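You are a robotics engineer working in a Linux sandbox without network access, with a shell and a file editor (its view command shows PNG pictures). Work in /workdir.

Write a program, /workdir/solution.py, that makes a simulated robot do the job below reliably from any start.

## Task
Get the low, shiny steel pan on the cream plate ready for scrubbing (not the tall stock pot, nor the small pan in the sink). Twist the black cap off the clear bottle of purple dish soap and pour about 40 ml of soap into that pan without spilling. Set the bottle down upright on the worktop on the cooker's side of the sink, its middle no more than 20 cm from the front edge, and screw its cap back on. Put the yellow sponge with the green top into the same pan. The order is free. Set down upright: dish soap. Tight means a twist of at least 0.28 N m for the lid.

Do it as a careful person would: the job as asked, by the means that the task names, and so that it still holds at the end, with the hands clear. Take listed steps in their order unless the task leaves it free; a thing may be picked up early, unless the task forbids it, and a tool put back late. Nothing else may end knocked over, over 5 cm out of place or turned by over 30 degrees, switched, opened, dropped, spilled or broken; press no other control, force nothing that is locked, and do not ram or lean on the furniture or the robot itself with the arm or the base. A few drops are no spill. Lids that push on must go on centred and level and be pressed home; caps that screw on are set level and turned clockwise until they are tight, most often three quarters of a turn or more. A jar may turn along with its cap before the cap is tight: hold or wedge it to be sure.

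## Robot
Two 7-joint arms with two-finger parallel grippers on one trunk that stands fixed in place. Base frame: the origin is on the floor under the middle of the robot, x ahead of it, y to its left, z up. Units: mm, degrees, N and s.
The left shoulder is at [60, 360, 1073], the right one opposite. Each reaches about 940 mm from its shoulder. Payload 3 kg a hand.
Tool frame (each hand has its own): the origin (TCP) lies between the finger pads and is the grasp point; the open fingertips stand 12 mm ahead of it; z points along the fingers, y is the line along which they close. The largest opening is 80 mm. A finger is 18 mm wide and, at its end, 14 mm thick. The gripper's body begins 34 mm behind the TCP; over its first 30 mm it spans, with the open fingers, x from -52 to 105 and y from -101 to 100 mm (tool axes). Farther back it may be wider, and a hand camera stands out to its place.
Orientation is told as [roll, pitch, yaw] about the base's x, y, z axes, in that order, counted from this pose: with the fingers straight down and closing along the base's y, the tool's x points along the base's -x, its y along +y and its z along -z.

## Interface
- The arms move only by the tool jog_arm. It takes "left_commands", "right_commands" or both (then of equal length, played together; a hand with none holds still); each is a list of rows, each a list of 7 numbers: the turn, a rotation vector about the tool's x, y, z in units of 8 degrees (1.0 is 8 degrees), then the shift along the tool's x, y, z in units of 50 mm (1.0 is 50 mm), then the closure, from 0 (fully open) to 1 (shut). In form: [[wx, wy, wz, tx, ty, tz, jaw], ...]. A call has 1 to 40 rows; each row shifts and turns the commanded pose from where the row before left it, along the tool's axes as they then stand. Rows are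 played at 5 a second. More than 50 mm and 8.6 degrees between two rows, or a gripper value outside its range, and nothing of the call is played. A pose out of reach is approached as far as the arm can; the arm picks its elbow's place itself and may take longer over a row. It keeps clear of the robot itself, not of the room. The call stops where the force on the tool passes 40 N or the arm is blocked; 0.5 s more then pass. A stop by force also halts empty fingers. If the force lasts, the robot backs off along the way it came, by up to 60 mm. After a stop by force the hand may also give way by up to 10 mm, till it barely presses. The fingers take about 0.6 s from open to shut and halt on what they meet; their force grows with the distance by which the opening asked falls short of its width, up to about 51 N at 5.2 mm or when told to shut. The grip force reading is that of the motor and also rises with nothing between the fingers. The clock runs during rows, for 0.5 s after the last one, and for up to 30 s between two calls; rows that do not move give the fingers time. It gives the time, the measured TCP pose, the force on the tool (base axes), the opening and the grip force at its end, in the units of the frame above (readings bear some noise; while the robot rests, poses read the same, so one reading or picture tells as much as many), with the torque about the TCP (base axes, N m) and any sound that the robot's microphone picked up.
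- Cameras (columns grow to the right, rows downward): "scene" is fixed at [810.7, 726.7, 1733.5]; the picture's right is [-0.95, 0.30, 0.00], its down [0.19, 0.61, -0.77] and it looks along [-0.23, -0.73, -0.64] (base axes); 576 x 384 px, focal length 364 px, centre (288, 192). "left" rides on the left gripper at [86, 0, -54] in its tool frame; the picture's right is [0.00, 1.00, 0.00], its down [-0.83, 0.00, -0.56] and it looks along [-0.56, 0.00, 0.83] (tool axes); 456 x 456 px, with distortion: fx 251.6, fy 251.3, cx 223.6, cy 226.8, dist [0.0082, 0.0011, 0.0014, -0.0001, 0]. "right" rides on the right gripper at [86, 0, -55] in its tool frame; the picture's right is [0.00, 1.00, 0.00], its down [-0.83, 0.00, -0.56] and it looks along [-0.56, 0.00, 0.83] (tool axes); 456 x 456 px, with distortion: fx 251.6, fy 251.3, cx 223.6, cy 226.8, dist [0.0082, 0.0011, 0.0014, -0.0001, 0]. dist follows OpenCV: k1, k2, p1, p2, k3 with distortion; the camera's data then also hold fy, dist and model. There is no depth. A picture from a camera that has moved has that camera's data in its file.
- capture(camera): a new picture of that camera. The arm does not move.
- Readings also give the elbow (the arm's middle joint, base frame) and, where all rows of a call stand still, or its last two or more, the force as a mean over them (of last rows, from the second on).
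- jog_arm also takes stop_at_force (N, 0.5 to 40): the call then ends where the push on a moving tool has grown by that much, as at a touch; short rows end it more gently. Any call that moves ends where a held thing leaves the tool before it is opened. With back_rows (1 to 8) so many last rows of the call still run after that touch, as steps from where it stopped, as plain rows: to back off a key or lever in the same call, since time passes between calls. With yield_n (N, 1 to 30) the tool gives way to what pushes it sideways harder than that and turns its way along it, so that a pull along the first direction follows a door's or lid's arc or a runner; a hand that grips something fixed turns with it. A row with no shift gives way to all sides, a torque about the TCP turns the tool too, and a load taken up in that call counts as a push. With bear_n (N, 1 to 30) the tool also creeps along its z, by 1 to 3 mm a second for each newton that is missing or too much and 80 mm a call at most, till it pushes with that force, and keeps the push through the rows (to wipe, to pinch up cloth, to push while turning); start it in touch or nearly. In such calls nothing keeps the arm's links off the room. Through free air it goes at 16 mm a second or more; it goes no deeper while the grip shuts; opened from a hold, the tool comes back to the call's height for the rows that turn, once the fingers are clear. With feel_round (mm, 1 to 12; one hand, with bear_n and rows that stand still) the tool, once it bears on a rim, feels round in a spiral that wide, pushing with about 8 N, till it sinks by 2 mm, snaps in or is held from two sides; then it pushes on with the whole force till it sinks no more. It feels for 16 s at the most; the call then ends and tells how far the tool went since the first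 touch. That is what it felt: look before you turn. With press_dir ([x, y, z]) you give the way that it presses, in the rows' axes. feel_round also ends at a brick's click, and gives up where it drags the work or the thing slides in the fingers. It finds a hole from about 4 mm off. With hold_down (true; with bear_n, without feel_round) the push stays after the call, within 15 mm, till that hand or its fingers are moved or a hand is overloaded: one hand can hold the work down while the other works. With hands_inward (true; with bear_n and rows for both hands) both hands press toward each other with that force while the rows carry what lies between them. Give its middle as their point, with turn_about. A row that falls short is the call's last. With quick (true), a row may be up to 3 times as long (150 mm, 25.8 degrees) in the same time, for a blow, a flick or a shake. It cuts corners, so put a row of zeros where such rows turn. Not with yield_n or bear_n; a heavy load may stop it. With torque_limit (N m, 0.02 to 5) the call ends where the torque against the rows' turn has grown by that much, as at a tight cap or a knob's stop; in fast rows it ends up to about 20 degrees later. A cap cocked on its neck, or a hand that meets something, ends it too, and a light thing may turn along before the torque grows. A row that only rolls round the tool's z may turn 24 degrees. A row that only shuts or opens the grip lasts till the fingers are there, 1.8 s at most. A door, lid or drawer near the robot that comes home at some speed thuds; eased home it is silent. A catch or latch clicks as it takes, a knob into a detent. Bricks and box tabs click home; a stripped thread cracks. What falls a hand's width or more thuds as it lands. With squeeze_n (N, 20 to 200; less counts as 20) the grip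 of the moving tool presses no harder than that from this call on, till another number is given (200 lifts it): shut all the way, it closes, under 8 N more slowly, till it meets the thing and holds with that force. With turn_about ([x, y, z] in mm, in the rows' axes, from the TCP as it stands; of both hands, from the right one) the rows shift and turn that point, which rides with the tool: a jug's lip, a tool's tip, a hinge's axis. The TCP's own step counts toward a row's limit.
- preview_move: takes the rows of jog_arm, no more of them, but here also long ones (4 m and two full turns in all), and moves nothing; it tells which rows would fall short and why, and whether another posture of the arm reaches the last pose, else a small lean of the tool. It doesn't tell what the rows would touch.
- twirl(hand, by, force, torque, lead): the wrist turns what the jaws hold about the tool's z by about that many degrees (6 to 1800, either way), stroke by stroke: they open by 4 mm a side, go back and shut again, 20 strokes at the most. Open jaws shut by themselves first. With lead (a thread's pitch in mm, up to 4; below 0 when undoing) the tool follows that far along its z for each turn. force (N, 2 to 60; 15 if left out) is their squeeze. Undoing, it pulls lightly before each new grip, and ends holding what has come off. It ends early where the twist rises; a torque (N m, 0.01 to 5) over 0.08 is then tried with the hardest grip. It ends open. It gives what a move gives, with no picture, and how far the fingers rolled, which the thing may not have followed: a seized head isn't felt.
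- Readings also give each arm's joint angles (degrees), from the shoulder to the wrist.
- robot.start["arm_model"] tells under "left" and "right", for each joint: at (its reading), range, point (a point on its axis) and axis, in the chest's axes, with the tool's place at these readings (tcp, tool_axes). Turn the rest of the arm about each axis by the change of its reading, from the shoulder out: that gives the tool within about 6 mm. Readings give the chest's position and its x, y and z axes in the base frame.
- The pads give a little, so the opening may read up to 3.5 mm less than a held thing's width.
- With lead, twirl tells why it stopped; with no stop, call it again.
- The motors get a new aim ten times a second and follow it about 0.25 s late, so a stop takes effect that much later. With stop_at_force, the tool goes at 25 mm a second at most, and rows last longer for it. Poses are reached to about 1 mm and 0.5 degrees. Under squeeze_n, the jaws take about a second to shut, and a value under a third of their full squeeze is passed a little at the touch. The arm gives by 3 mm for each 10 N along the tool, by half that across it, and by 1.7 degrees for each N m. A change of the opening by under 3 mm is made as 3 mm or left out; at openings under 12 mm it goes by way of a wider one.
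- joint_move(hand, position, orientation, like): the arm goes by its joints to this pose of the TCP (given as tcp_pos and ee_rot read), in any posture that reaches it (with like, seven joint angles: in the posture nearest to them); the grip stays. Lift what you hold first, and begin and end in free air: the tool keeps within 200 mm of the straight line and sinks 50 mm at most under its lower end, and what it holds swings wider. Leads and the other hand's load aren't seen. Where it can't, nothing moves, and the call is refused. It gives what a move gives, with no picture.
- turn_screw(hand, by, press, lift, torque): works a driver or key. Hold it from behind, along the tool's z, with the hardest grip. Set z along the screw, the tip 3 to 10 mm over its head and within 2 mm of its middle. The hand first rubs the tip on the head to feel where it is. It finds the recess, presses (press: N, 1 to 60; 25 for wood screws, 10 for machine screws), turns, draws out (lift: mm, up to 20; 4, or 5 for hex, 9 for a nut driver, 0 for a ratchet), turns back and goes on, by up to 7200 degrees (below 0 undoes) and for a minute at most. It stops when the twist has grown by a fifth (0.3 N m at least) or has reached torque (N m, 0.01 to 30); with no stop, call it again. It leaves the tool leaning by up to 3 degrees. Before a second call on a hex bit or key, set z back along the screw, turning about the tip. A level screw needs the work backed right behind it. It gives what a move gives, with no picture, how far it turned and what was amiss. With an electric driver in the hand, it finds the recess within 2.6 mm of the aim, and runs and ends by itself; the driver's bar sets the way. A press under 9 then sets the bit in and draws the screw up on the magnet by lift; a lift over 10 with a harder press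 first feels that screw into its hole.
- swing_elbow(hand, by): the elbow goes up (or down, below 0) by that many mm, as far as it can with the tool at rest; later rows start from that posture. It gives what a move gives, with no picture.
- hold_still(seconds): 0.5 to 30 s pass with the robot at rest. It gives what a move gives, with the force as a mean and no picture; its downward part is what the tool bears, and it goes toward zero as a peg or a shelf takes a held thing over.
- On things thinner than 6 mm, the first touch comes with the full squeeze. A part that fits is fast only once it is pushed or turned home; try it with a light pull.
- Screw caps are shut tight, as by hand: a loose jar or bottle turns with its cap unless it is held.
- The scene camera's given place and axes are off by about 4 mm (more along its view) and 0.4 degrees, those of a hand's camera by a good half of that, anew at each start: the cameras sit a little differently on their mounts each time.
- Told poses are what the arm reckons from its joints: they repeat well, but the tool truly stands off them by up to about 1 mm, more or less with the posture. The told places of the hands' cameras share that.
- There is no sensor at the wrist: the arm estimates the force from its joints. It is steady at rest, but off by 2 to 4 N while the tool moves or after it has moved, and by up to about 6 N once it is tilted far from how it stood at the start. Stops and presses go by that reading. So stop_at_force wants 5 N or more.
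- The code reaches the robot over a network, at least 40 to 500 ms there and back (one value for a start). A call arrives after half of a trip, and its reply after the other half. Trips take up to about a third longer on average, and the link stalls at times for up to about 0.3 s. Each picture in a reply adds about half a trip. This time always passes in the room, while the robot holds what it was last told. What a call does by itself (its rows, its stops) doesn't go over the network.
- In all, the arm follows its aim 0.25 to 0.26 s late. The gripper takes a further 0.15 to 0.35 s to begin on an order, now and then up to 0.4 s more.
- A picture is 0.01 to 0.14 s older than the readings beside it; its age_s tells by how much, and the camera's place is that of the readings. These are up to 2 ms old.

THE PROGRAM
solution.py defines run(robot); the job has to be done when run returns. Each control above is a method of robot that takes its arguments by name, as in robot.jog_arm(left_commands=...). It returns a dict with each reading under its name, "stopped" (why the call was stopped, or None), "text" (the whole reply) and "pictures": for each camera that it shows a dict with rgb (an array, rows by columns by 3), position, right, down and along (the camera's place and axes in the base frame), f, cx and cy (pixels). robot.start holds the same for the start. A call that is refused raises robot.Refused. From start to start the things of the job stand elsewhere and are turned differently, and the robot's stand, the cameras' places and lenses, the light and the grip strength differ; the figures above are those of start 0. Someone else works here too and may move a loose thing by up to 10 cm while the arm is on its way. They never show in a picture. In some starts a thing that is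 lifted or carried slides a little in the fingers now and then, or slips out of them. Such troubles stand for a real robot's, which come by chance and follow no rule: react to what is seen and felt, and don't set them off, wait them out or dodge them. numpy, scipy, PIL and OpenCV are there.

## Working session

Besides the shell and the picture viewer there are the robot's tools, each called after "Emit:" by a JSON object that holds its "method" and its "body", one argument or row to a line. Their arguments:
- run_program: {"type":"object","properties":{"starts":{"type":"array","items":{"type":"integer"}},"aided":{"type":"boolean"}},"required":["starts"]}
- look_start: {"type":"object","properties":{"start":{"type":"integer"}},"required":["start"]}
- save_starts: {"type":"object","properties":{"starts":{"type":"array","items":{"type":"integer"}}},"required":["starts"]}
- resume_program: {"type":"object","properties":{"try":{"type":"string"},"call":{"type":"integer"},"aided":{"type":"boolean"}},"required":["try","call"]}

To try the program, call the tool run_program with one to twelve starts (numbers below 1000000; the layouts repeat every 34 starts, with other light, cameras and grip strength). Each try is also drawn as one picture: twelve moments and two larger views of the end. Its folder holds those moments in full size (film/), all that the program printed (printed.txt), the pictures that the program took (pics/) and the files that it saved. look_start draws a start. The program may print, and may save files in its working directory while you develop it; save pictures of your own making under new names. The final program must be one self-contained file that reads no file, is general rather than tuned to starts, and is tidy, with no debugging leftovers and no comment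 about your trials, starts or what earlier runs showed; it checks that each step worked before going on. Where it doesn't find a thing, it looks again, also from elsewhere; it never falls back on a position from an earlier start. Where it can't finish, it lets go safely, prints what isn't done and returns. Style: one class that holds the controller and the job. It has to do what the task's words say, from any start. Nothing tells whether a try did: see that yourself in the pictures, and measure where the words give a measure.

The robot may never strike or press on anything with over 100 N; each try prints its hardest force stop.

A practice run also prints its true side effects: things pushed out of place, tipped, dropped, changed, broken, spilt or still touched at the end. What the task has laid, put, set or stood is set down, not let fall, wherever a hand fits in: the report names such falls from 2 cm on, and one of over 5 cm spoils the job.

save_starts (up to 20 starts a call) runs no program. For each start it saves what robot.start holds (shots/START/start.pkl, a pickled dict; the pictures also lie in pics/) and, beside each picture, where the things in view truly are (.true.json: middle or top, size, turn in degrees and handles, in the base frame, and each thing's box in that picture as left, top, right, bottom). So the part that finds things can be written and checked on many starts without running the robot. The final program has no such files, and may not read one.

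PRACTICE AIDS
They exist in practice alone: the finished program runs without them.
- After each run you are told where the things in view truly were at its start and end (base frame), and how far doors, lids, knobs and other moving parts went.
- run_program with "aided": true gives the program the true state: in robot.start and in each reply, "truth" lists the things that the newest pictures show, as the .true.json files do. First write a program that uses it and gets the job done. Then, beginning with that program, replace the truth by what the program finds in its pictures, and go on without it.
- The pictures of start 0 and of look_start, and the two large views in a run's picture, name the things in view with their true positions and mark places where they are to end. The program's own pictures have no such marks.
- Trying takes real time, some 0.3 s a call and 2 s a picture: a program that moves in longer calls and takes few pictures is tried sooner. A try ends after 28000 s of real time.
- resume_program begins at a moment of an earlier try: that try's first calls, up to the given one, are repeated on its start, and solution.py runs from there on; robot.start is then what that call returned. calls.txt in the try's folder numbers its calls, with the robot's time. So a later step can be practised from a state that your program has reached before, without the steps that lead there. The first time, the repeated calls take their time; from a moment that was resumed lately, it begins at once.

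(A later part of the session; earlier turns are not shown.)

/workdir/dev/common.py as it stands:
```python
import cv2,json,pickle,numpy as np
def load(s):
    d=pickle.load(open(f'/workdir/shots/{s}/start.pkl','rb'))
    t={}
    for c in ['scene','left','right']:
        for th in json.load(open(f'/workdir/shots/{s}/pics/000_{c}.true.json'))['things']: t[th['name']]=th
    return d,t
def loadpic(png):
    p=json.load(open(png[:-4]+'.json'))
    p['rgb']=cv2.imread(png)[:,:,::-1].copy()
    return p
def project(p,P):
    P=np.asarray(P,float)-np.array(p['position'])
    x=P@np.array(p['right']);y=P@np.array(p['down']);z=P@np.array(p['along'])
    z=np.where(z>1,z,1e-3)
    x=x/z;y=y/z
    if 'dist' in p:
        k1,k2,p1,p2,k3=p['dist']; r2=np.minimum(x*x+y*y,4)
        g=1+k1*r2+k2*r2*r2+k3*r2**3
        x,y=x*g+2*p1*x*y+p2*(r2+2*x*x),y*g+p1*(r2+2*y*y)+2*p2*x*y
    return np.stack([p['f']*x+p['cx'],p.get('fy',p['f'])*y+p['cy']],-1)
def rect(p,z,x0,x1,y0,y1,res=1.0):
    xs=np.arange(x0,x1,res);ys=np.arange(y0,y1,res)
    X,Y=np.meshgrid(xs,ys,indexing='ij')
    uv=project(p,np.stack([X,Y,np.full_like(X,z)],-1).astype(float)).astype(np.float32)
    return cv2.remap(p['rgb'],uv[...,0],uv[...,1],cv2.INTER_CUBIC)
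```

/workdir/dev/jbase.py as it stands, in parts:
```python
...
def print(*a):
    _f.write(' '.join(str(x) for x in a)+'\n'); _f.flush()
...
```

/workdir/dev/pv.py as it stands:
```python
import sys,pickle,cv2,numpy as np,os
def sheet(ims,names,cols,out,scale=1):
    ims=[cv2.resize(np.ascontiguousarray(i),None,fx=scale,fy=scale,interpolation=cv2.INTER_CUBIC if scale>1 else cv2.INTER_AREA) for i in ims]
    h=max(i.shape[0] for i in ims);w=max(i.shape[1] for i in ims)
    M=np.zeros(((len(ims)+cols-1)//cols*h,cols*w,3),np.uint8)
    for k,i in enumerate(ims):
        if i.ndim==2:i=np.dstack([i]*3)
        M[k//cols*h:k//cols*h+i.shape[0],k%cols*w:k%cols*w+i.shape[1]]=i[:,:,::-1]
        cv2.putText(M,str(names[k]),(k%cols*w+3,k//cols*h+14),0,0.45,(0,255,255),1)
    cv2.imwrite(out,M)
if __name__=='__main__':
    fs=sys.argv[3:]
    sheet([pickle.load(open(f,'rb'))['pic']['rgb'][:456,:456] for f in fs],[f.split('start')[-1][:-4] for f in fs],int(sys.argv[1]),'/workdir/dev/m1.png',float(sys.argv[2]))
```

View /workdir/dev/m1.png

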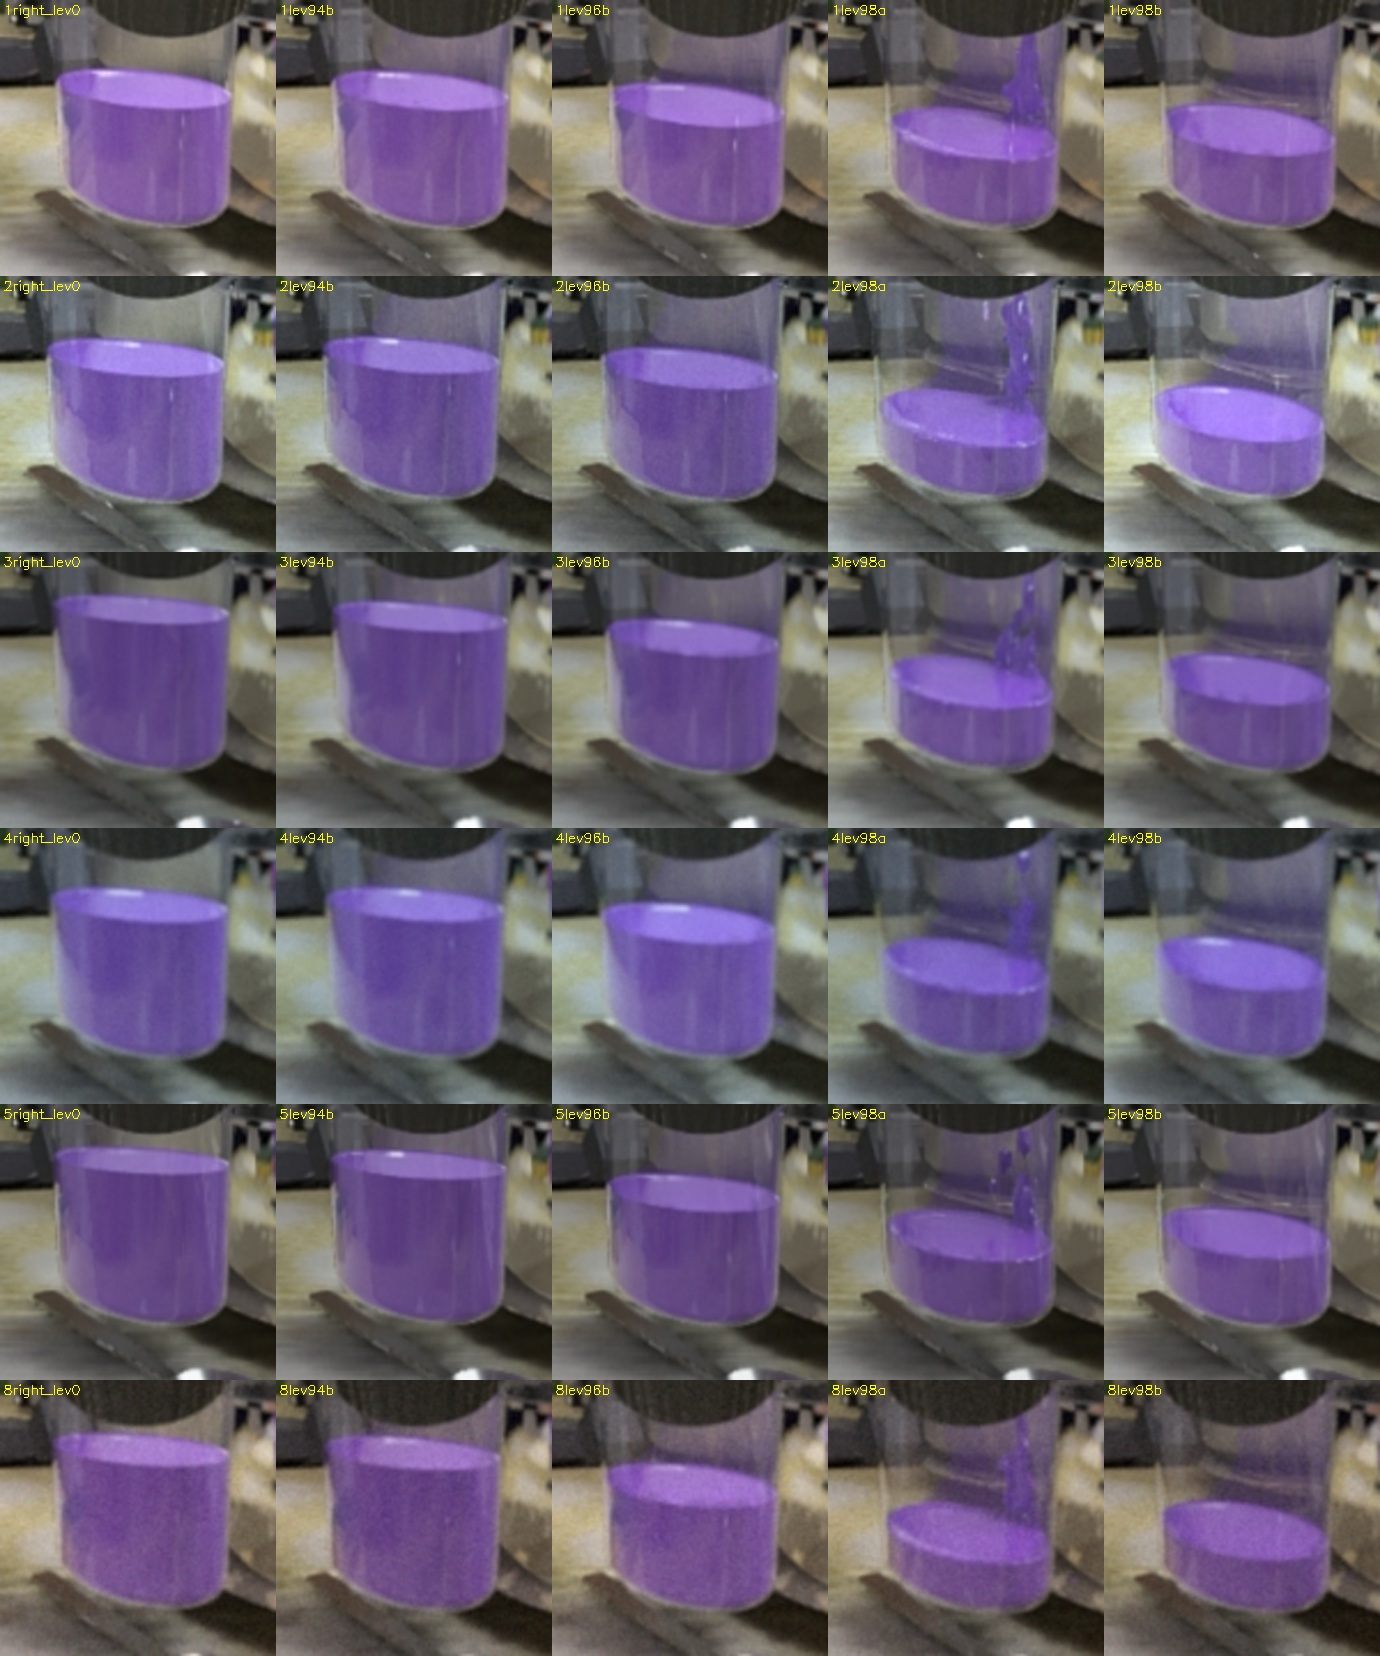

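View /workdir/dev/m2.png

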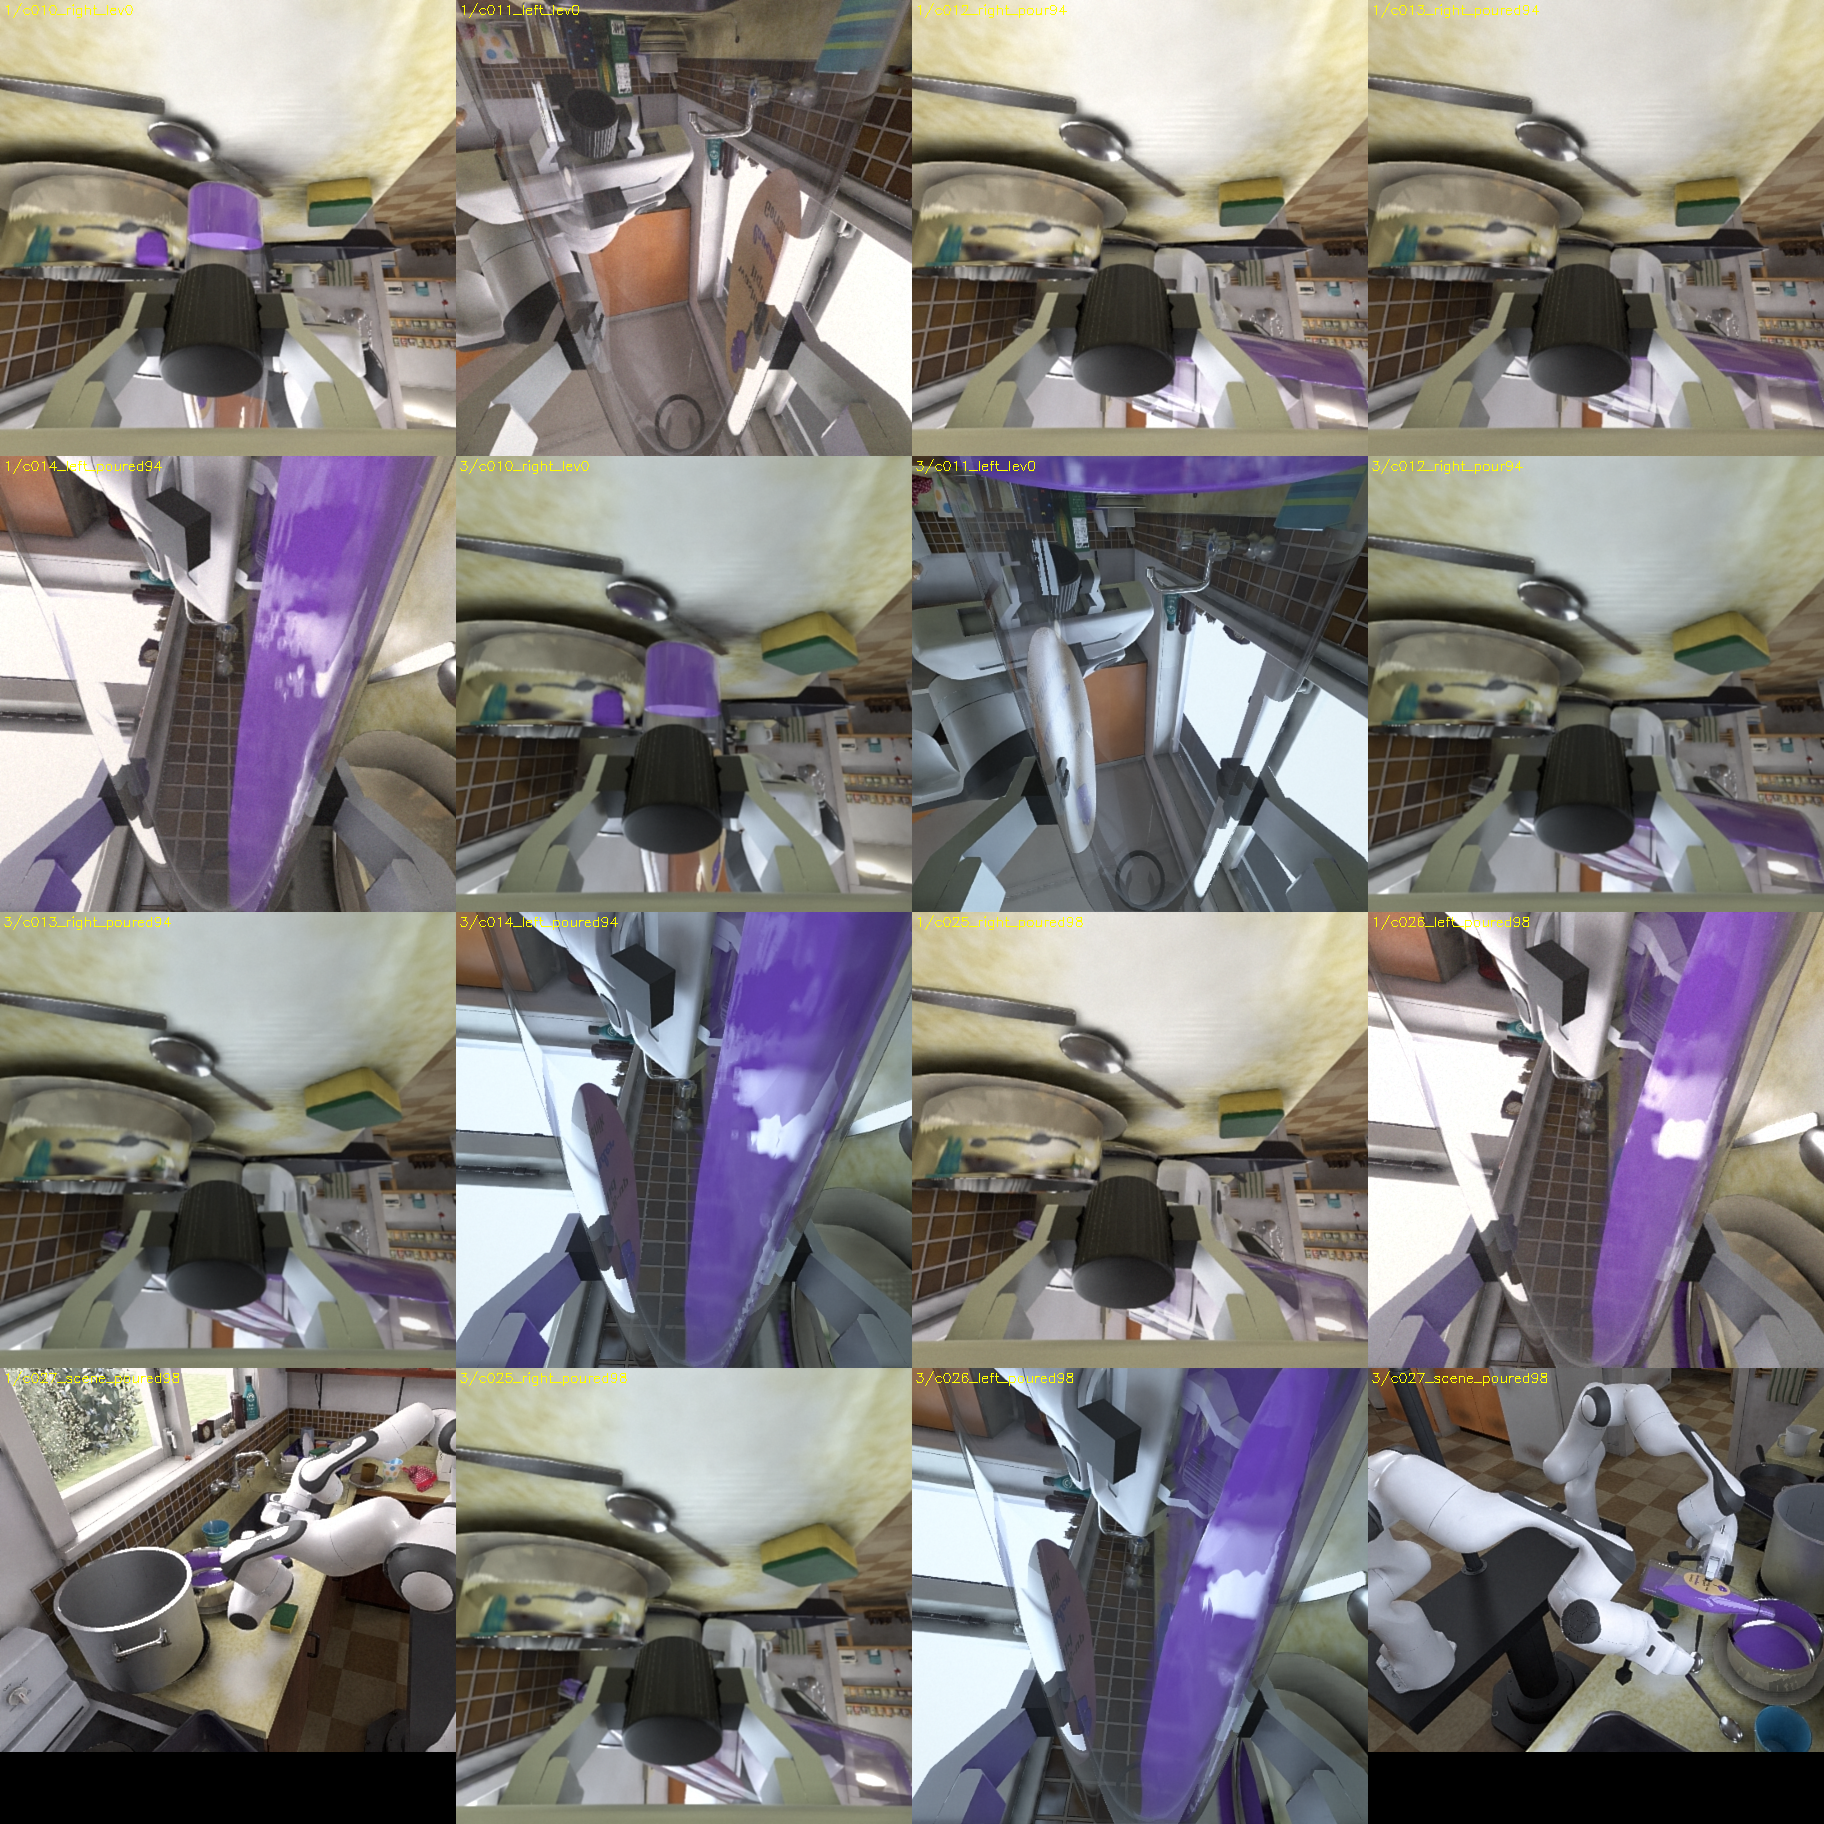

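```bash
cd /workdir/dev; cat > v.py <<'E'
import numpy as np, cv2, pickle, glob
from scipy.optimize import minimize
from common import project
from pv import sheet
np.set_printoptions(precision=2,suppress=True,linewidth=200)
def L(run,tag):
    return pickle.load(open(sorted(glob.glob(f'/workdir/runs/{run}/c*{tag}.pkl'))[0],'rb'))
def ring(c,a,b=None,yaw=0,n=48):
    b=a if b is None else b
    t=np.linspace(0,2*np.pi,n,endpoint=False);y=np.radians(yaw)
    u=a*np.cos(t);v=b*np.sin(t)
    return np.column_stack([c[0]+u*np.cos(y)-v*np.sin(y),c[1]+u*np.sin(y)+v*np.cos(y),np.full(n,float(c[2]))])
def outline(p,P,n=120):
    uv=project(p,P).astype(np.float32)
    h=cv2.convexHull(uv)[:,0].astype(float)
    h=np.vstack([h,h[:1]]);d=np.diff(h,axis=0);l=np.hypot(*d.T)+1e-9;s=np.r_[0,np.cumsum(l)]
    t=(np.arange(n)+.5)/n*s[-1];i=np.searchsorted(s,t)-1
    q=h[i]+d[i]*((t-s[i])/l[i])[:,None];nr=np.column_stack([d[i,1],-d[i,0]])/l[i,None]
    return q,nr
def samp(img,uv):
    from scipy.ndimage import map_coordinates
    return map_coordinates(img,[uv[...,1],uv[...,0]],order=1,mode='nearest')
def step(img,q,nr,d=1.0): return samp(img,q-d*nr)-samp(img,q+d*nr)
def purple(rgb,s=0.7):
    f=cv2.GaussianBlur(rgb.astype(np.float32),(0,0),s)
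    return ((f[...,0]+f[...,2])/2-f[...,1])/(f.mean(2)+20)
def purple2(rgb,s=0.7):
    f=cv2.GaussianBlur(rgb.astype(np.float32),(0,0),s)
    return ((f[...,0]+f[...,2])/2-f[...,1])/100
def grey(rgb,s=0.7): return cv2.GaussianBlur(rgb.astype(np.float32),(0,0),s).mean(2)/100
def nm(f,x0,st,tol=.02):
    x0=np.array(x0,float);S=np.vstack([x0,x0+np.diag(st)])
    r=minimize(lambda x:-f(x),x0,method='Nelder-Mead',options=dict(initial_simplex=S,xatol=tol,fatol=1e-5,maxfev=1500))
    return r.x,-r.fun
def draw(p,curves,box,scale=4,img=None):
    x0,y0,x1,y1=box
    im=cv2.resize(np.ascontiguousarray((p['rgb'] if img is None else img)[y0:y1,x0:x1]),None,fx=scale,fy=scale,interpolation=cv2.INTER_CUBIC)
    if im.ndim==2: im=np.dstack([im]*3).copy()
    for q in curves:
        for u,v in q: cv2.circle(im,(int(round((u-x0+.5)*scale-.5)),int(round((v-y0+.5)*scale-.5))),0 if scale<4 else 1,(0,255,0),-1)
    return im
E
cat > t1.py <<'E'
from v import *
ims=[];nms=[]
for s in [1,2,3,4,5,8,14]:
    d=L(f'009_start{s}','right_lev0');p=d['pic'];T=d['truth']['dish soap bottle']
    from scipy.spatial.transform import Rotation as Rot
    R=Rot.from_euler('xyz',d['last']['left_ee_rot'],degrees=True).as_matrix()@np.diag([-1,1,-1.])
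    c=np.array(d['last']['left_tcp_pos'])+16.5*R[:,2];c[2]-=145;yaw=-75
    pu=purple2(p['rgb']);g=grey(p['rgb'])
    side=np.array(p['right'])
    def curves(x):
        cc=c+side*x[0]+[0,0,x[1]]
        top=ring(cc+[0,0,x[2]],x[3]*1.65,x[3],yaw+x[5]);bot=ring(cc,x[4]*1.65,x[4],yaw+x[5])
        return outline(p,np.vstack([top,bot])),outline(p,top)
    def f(x):
        (q,n),(q2,n2)=curves(x)
        return step(pu,q,n).mean()+.5*step(g,q2,n2)[n2[:,1]<-.5].mean()
    best=max((nm(f,[0,3,h,28,28,0],[1,1,2,1,1,2]) for h in (40,45,50,55)),key=lambda r:r[1])
    print(s,T['centre'],T['yaw'],c,best, np.linalg.norm(c-p['position']))
    ims.append(draw(p,[k[0] for k in curves(best[0])],(168,160,288,280)));nms.append(s)
sheet(ims,nms,4,'m1.png')
E
python t1.py
```

```text
1 [678.0, 47.0, 1081.0] 106.0 [677.41  46.85 929.8 ] (array([-4.29,  3.34, 42.47, 30.62, 29.7 , -4.98]), np.float64(0.43178921937942505)) 254.68085096664447
2 [727.0, -54.0, 1082.0] 105.0 [727.1  -54.63 930.1 ] (array([-1.26,  5.78, 43.84, 30.63, 30.64, -5.35]), np.float64(0.41907864809036255)) 252.34816077115548
3 [727.0, -4.0, 1082.0] -75.0 [726.64  -3.45 929.76] (array([-2.77,  5.86, 52.32, 29.71, 28.57, -0.44]), np.float64(0.3481297492980957)) 253.1420753988776
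4 [678.0, 46.0, 1081.0] -75.0 [677.37  46.56 929.7 ] (array([-1.12,  4.09, 48.23, 30.75, 30.18, -4.91]), np.float64(0.3574601411819458)) 253.74535438746602
5 [677.0, -4.0, 1081.0] -75.0 [676.67  -3.44 930.13] (array([-3.29,  5.57, 53.89, 29.61, 28.44, -0.16]), np.float64(0.35223445296287537)) 253.17734813661104
8 [628.0, -54.0, 1082.0] -75.0 [627.53 -54.02 930.5 ] (array([-0.02,  1.94, 50.45, 30.69, 29.94, -2.99]), np.float64(0.3635590672492981)) 253.2542634820933
14 [627.0, 47.0, 1082.0] -74.0 [627.14  46.65 929.9 ] (array([-1.14,  6.55, 45.8 , 29.54, 28.31, -0.46]), np.float64(0.401686429977417)) 253.52455062734185
```

View /workdir/dev/m1.png

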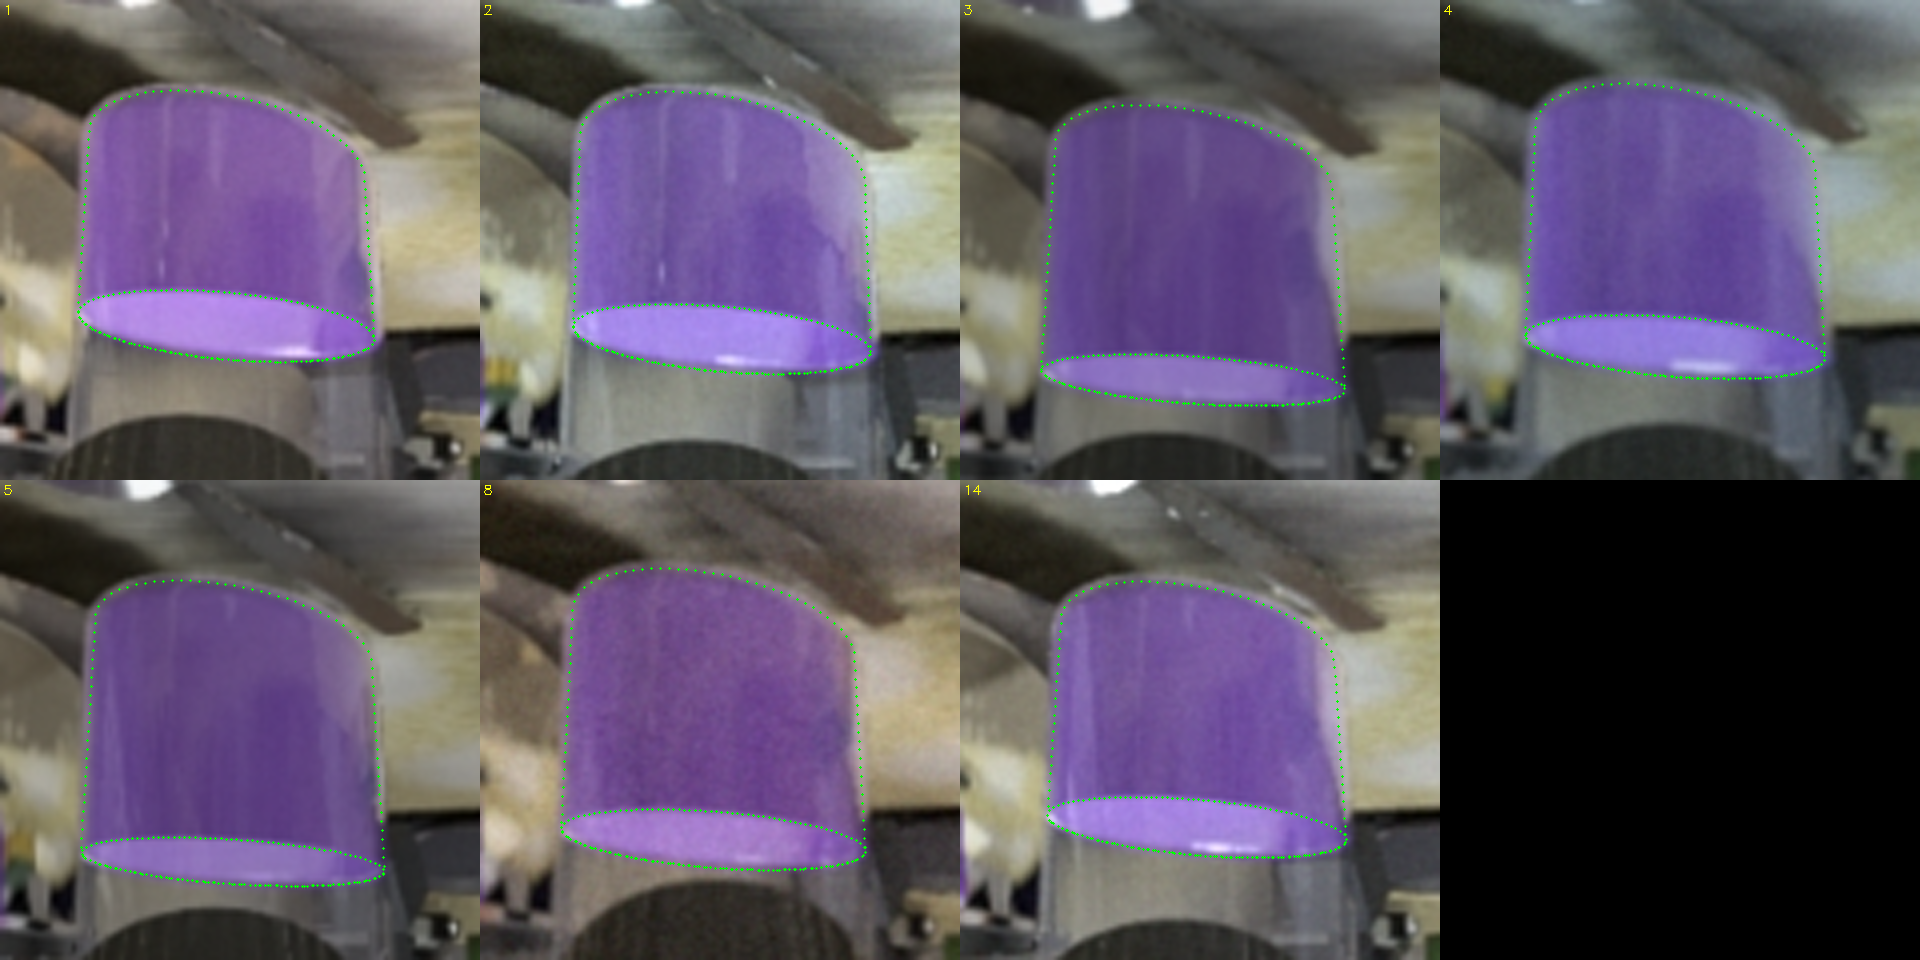

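```bash
cd /workdir/dev; cat > t2.py <<'E'
from v import *
from scipy.spatial.transform import Rotation as Rot
ims=[];nms=[]
H={1:42.5+4,2:43.8+4,3:52.3+4,4:48.2+4,5:53.9+4,8:50.5+4,14:45.8+4}
for s in [1,2,3,4,5,8,14]:
  for tag in ['right_placed']:
    d=L(f'009_start{s}',tag);p=d['pic'];T=d['truth']['dish soap bottle']
    c=np.array(T['centre']);c[2]=900+H[s]
    pu=purple2(p['rgb'])
    def curves(x):
        top=ring(c+[x[0],x[1],0],x[2],x[3],T['yaw']+x[4])
        return outline(p,top),
    def f(x):
        (q,n),=curves(x)
        return np.clip(step(pu,q,n),-.15,.15).mean()
    best=nm(f,[0,0,48,29,0],[1,1,1,1,2])
    print(s,T['centre'],T['yaw'],best)
    ims.append(draw(p,[k[0] for k in curves(best[0])],(168,90,288,210)));nms.append(s)
sheet(ims,nms,4,'m1.png')
for s in [1,2,3,4,5,8,14,34]:
  out=[];x0=None
  for tag in ['right_lev0','lev94a','lev94b','lev96a','lev96b','lev98a','lev98b']:
    d=L(f'009_start{s}',tag);p=d['pic']
    R=Rot.from_euler('xyz',d['last']['left_ee_rot'],degrees=True).as_matrix()@np.diag([-1,1,-1.])
    c=np.array(d['last']['left_tcp_pos'])+16.5*R[:,2];c[2]-=145;yaw=-75
    pu=purple2(p['rgb']);g=grey(p['rgb'])
    side=np.array(p['right'])
    def curves(x):
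        cc=c+side*x[0]+[0,0,x[1]]
        top=ring(cc+[0,0,x[2]],48.5,29.6,yaw);bot=ring(cc,47,28.5,yaw)
        return outline(p,np.vstack([top,bot])),outline(p,top)
    def f(x):
        (q,n),(q2,n2)=curves(x)
        return step(pu,q,n).mean()+.5*step(g,q2,n2)[n2[:,1]<-.5].mean()
    best=max((nm(f,[0,4,h],[1,1,2]) for h in range(15,60,5)),key=lambda r:r[1])
    out.append(best[0])
  out=np.array(out);print(s,'h',out[:,2],'dz',out[:,1])
  print('    ',[ (L(f'009_start{s}',f'right_poured{t}')['last']['left_ee_rot'][1]) for t in (94,96,98)])
E
python t2.py
```

```text
1 [585.0, -111.0, 1051.0] 106.0 (array([-2.08, -4.01, 49.09, 29.51, -0.52]), np.float64(0.12143270671367645))
2 [636.0, -210.0, 1051.0] 105.0 (array([-1.47, -1.4 , 49.96, 30.23,  0.32]), np.float64(0.1212412640452385))
3 [635.0, -160.0, 1051.0] -75.0 (array([ 0.31, -2.03, 49.81, 29.5 ,  0.11]), np.float64(0.07880187034606934))
4 [585.0, -112.0, 1051.0] -75.0 (array([-2.2 , -0.9 , 50.3 , 29.42, -0.17]), np.float64(0.06912834942340851))
5 [585.0, -161.0, 1051.0] -75.0 (array([ 3.3 , -0.74, 49.73, 29.52,  0.14]), np.float64(0.07815315574407578))
8 [536.0, -209.0, 1051.0] -75.0 (array([-3.85, -0.3 , 50.21, 28.66, -0.04]), np.float64(0.06469143182039261))
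14 [539.0, -110.0, 1051.0] -75.0 (array([ 2.16, -0.75, 49.33, 31.04,  0.43]), np.float64(0.07744951546192169))
1 h [43.32 41.63 43.56 35.   37.07 24.68 26.79] dz [2.01 2.67 2.05 2.73 2.69 3.28 2.38]
     [4.3, 6.3, 8.1]
2 h [45.58 43.11 45.4  38.23 40.79 18.37 20.63] dz [3.52 4.89 3.7  4.39 3.38 4.58 3.97]
     [4.1, 6.2, 8.2]
3 h [52.38 47.81 49.77 39.66 42.16 21.9  24.15] dz [5.74 7.36 6.07 6.7  5.79 6.86 5.82]
     [4.4, 6.0, 8.2]
4 h [49.41 49.38 49.53 39.57 41.74 22.79 25.2 ] dz [2.47 2.48 2.56 3.29 2.61 3.49 2.46]
     [3.8, 6.1, 7.8]
5 h [53.78 50.47 51.61 40.37 40.91 23.03 25.02] dz [5.65 5.24 5.81 5.34 5.56 6.44 5.48]
     [4.0, 6.0, 8.1]
8 h [51.31 48.98 51.25 35.61 38.02 17.37 19.38] dz [0.62 1.41 0.35 0.95 0.21 1.54 0.45]
     [4.0, 5.8, 8.1]
14 h [45.65 43.57 45.46 39.8  41.56 24.32 26.39] dz [6.65 7.69 6.51 7.75 6.6  7.71 6.65]
     [3.9, 6.2, 8.2]
34 h [57.64 51.55 51.41 40.55 42.6  18.64 20.65] dz [2.16 2.74 3.27 3.94 3.07 4.01 2.98]
     [4.2, 5.8, 8.0]
```

View /workdir/dev/m1.png

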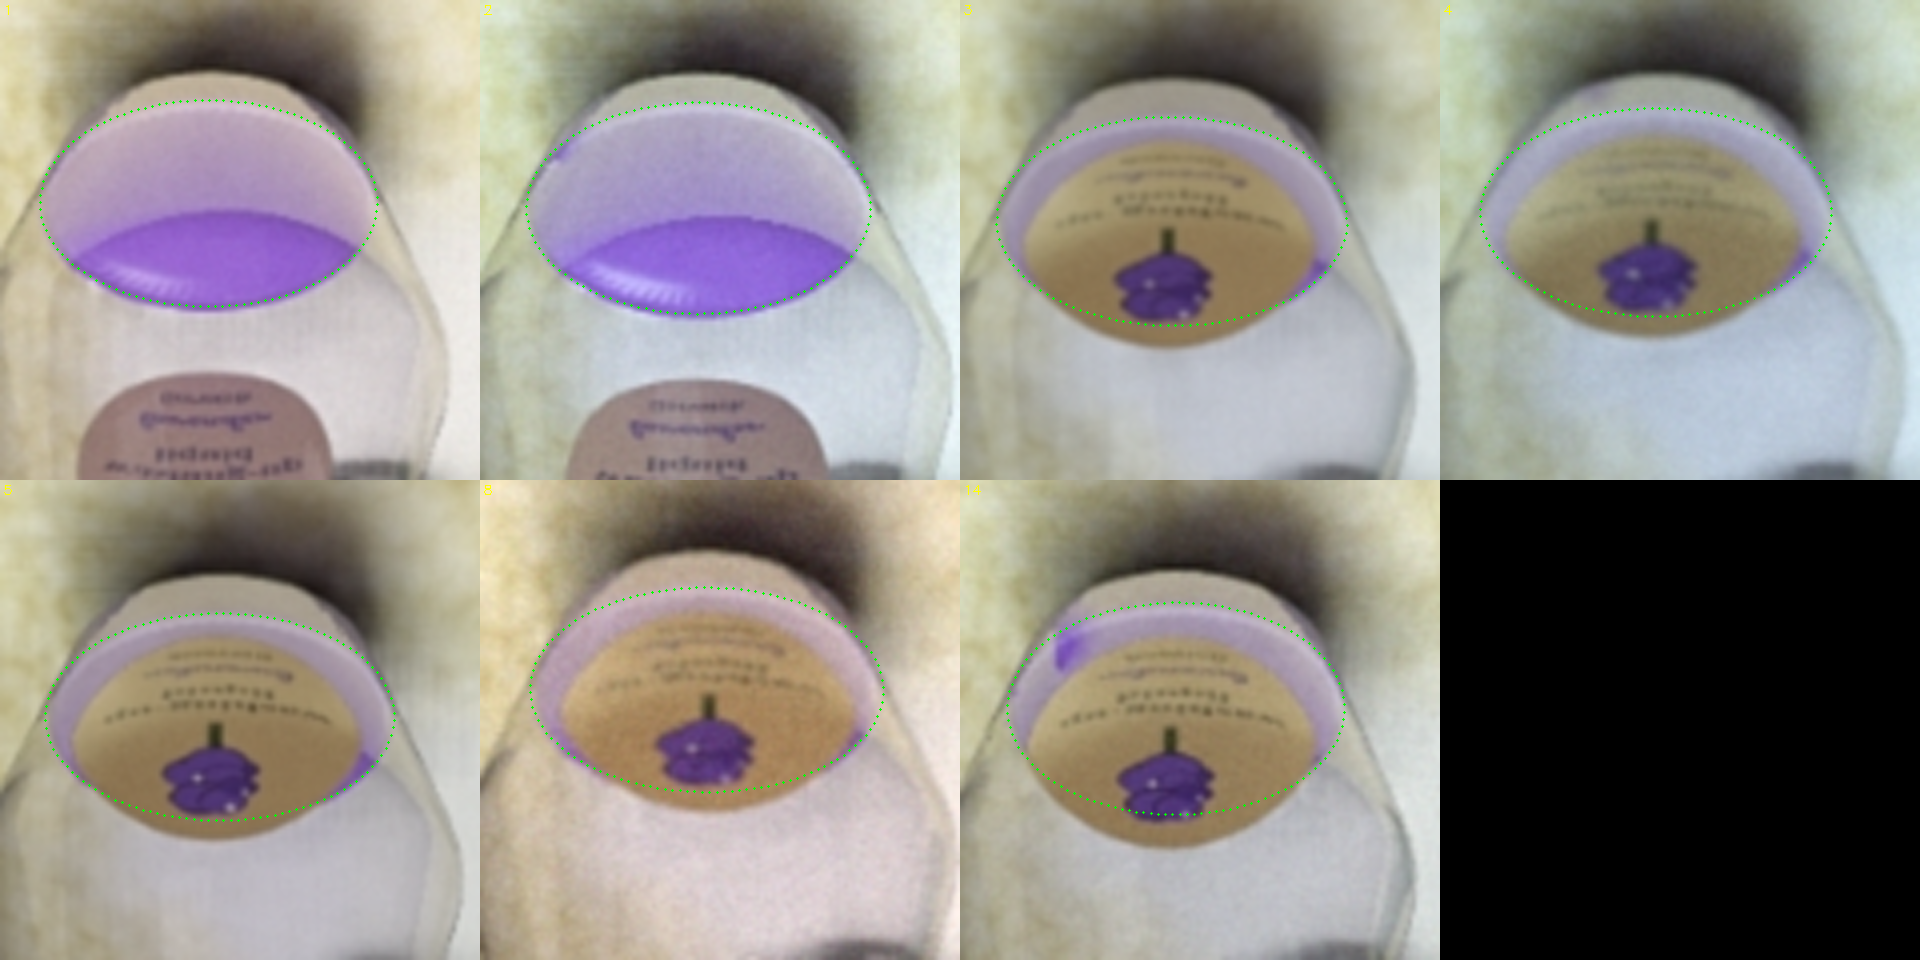

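```bash
cd /workdir; sed -n 33,66p runs/009_start2/calls.txt | cut -c1-110; cd dev; python - <<'E'
from v import *
from scipy.spatial.transform import Rotation as Rot
ims=[];nms=[]
for s in [1,2,3,4,5,8,14,34]:
    o=[]
    for t in (94,96,98):
        a=L(f'009_start{s}',f'right_pour{t}');b=L(f'009_start{s}',f'right_poured{t}');c=L(f'009_start{s}',f'right_lev{t}a')
        R=Rot.from_euler('xyz',b['last']['left_ee_rot'],degrees=True).as_matrix()@np.diag([-1,1,-1.])
        o.append((a['last']['left_ee_rot'][1],b['last']['left_ee_rot'][1],round(c['last']['time_s']-a['last']['time_s'],1),b['truth']['dish soap bottle']['tilt']))
        d=L(f'009_start{s}',f'scene_poured{t}');p=d['pic'];uv=project(p,d['truth']['steel pan']['centre']).astype(int)
        if t>94:
            im=np.pad(p['rgb'],((60,60),(60,60),(0,0)))[uv[1]+10:uv[1]+110,uv[0]+10:uv[0]+110]
            ims.append(im);nms.append(f'{s} {t}')
    print(s,o)
sheet(ims,nms,4,'m1.png',3)
E
```

```text
33 74.1 s capture
34 74.2 s capture
35 78.4 s jog_arm
36 80.4 s jog_arm
37 80.4 s capture
38 89.0 s hold_still
39 89.0 s capture
40 89.1 s capture
41 89.2 s capture
42 93.6 s jog_arm
43 93.6 s capture
44 109.2 s hold_still
45 109.3 s capture
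46 113.5 s jog_arm
47 115.8 s jog_arm
48 115.9 s capture
49 124.4 s hold_still
50 124.5 s capture
51 124.6 s capture
52 124.6 s capture
53 129.2 s jog_arm
54 129.3 s capture
55 144.8 s hold_still
56 144.9 s capture
57 149.1 s jog_arm
58 151.8 s jog_arm
59 151.9 s capture
60 160.6 s hold_still
61 160.6 s capture
62 160.7 s capture
63 160.8 s capture
64 165.4 s jog_arm
65 165.4 s capture
66 181.0 s hold_still
1 [(4.3, 4.3, 13.7, 94), (6.3, 6.3, 13.7, 96), (8.1, 8.1, 13.7, 98)]
2 [(4.1, 4.1, 13.2, 94), (6.2, 6.2, 13.4, 96), (8.1, 8.2, 13.6, 98)]
3 [(4.4, 4.4, 13.7, 95), (6.0, 6.0, 13.9, 96), (8.2, 8.2, 13.9, 98)]
4 [(3.8, 3.8, 13.6, 94), (6.1, 6.1, 14.0, 96), (7.8, 7.8, 13.8, 98)]
5 [(4.0, 4.0, 15.0, 94), (6.0, 6.0, 15.2, 96), (8.1, 8.1, 15.1, 98)]
8 [(3.9, 4.0, 14.1, 94), (5.8, 5.8, 14.2, 96), (8.1, 8.1, 14.2, 98)]
14 [(3.9, 3.9, 13.7, 94), (6.2, 6.2, 14.0, 96), (8.2, 8.2, 13.9, 98)]
34 [(4.2, 4.2, 14.2, 95), (5.8, 5.8, 13.6, 96), (7.9, 8.0, 13.9, 98)]
```

View /workdir/dev/m1.png

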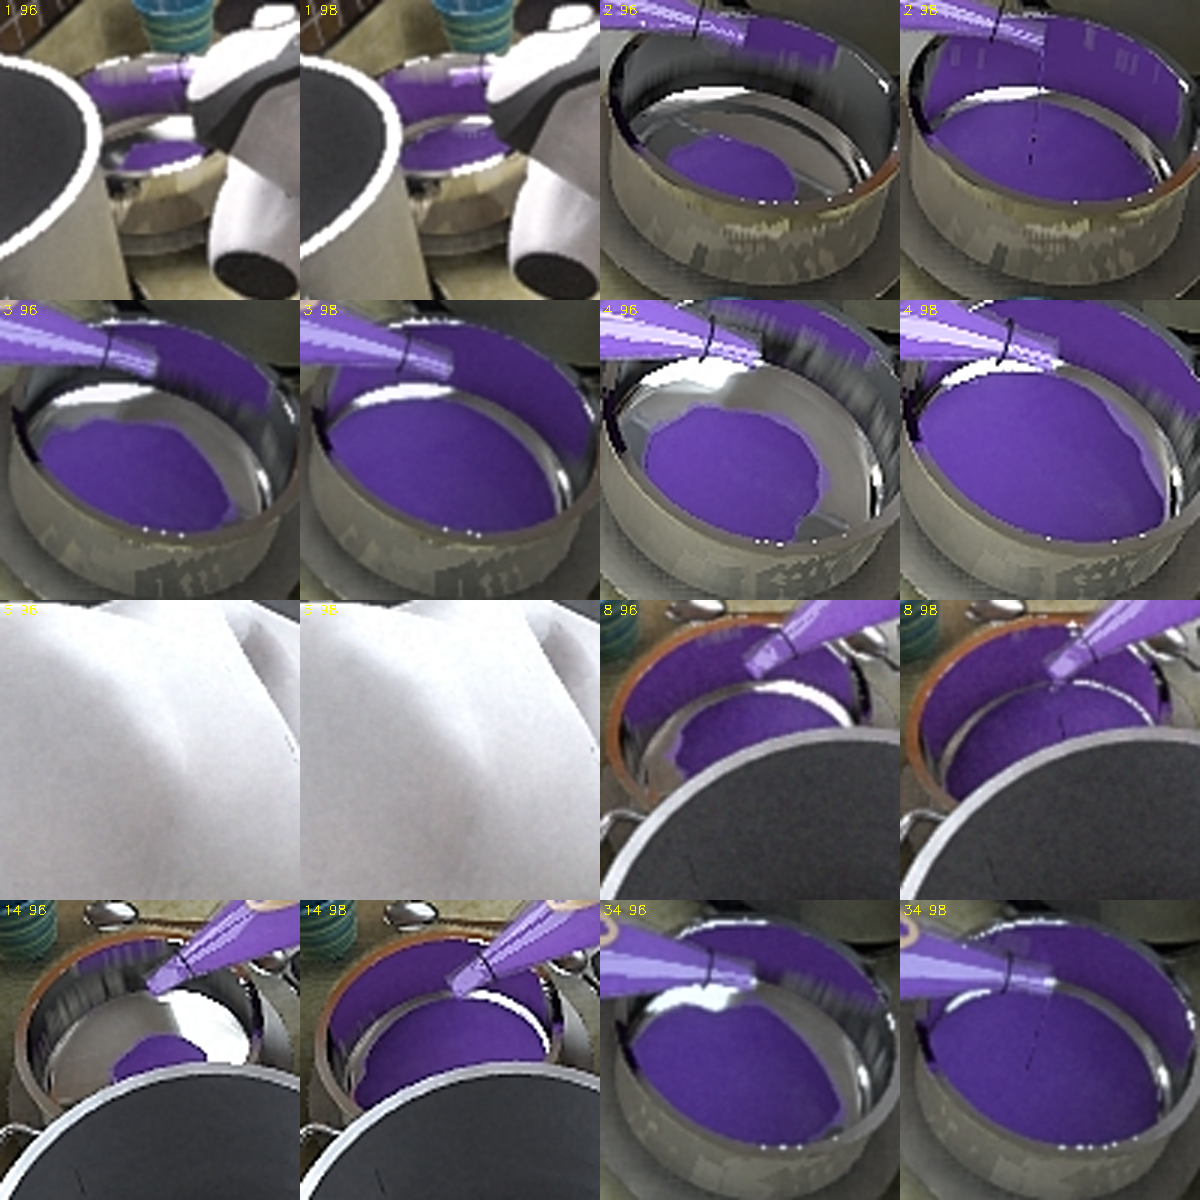

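```bash
cd /workdir/dev; python - <<'E'
from v import *
ims=[];nms=[]
for s in [1,2,3,4,8,34]:
    for t in ['right_neck','right_neck2']:
        d=L(f'009_start{s}',t);p=d['pic']
        ims.append(p['rgb'][130:410,120:340]);nms.append(f'{s} {t}')
sheet(ims,nms,4,'m1.png',2)
E
```

```text
(no output)
```

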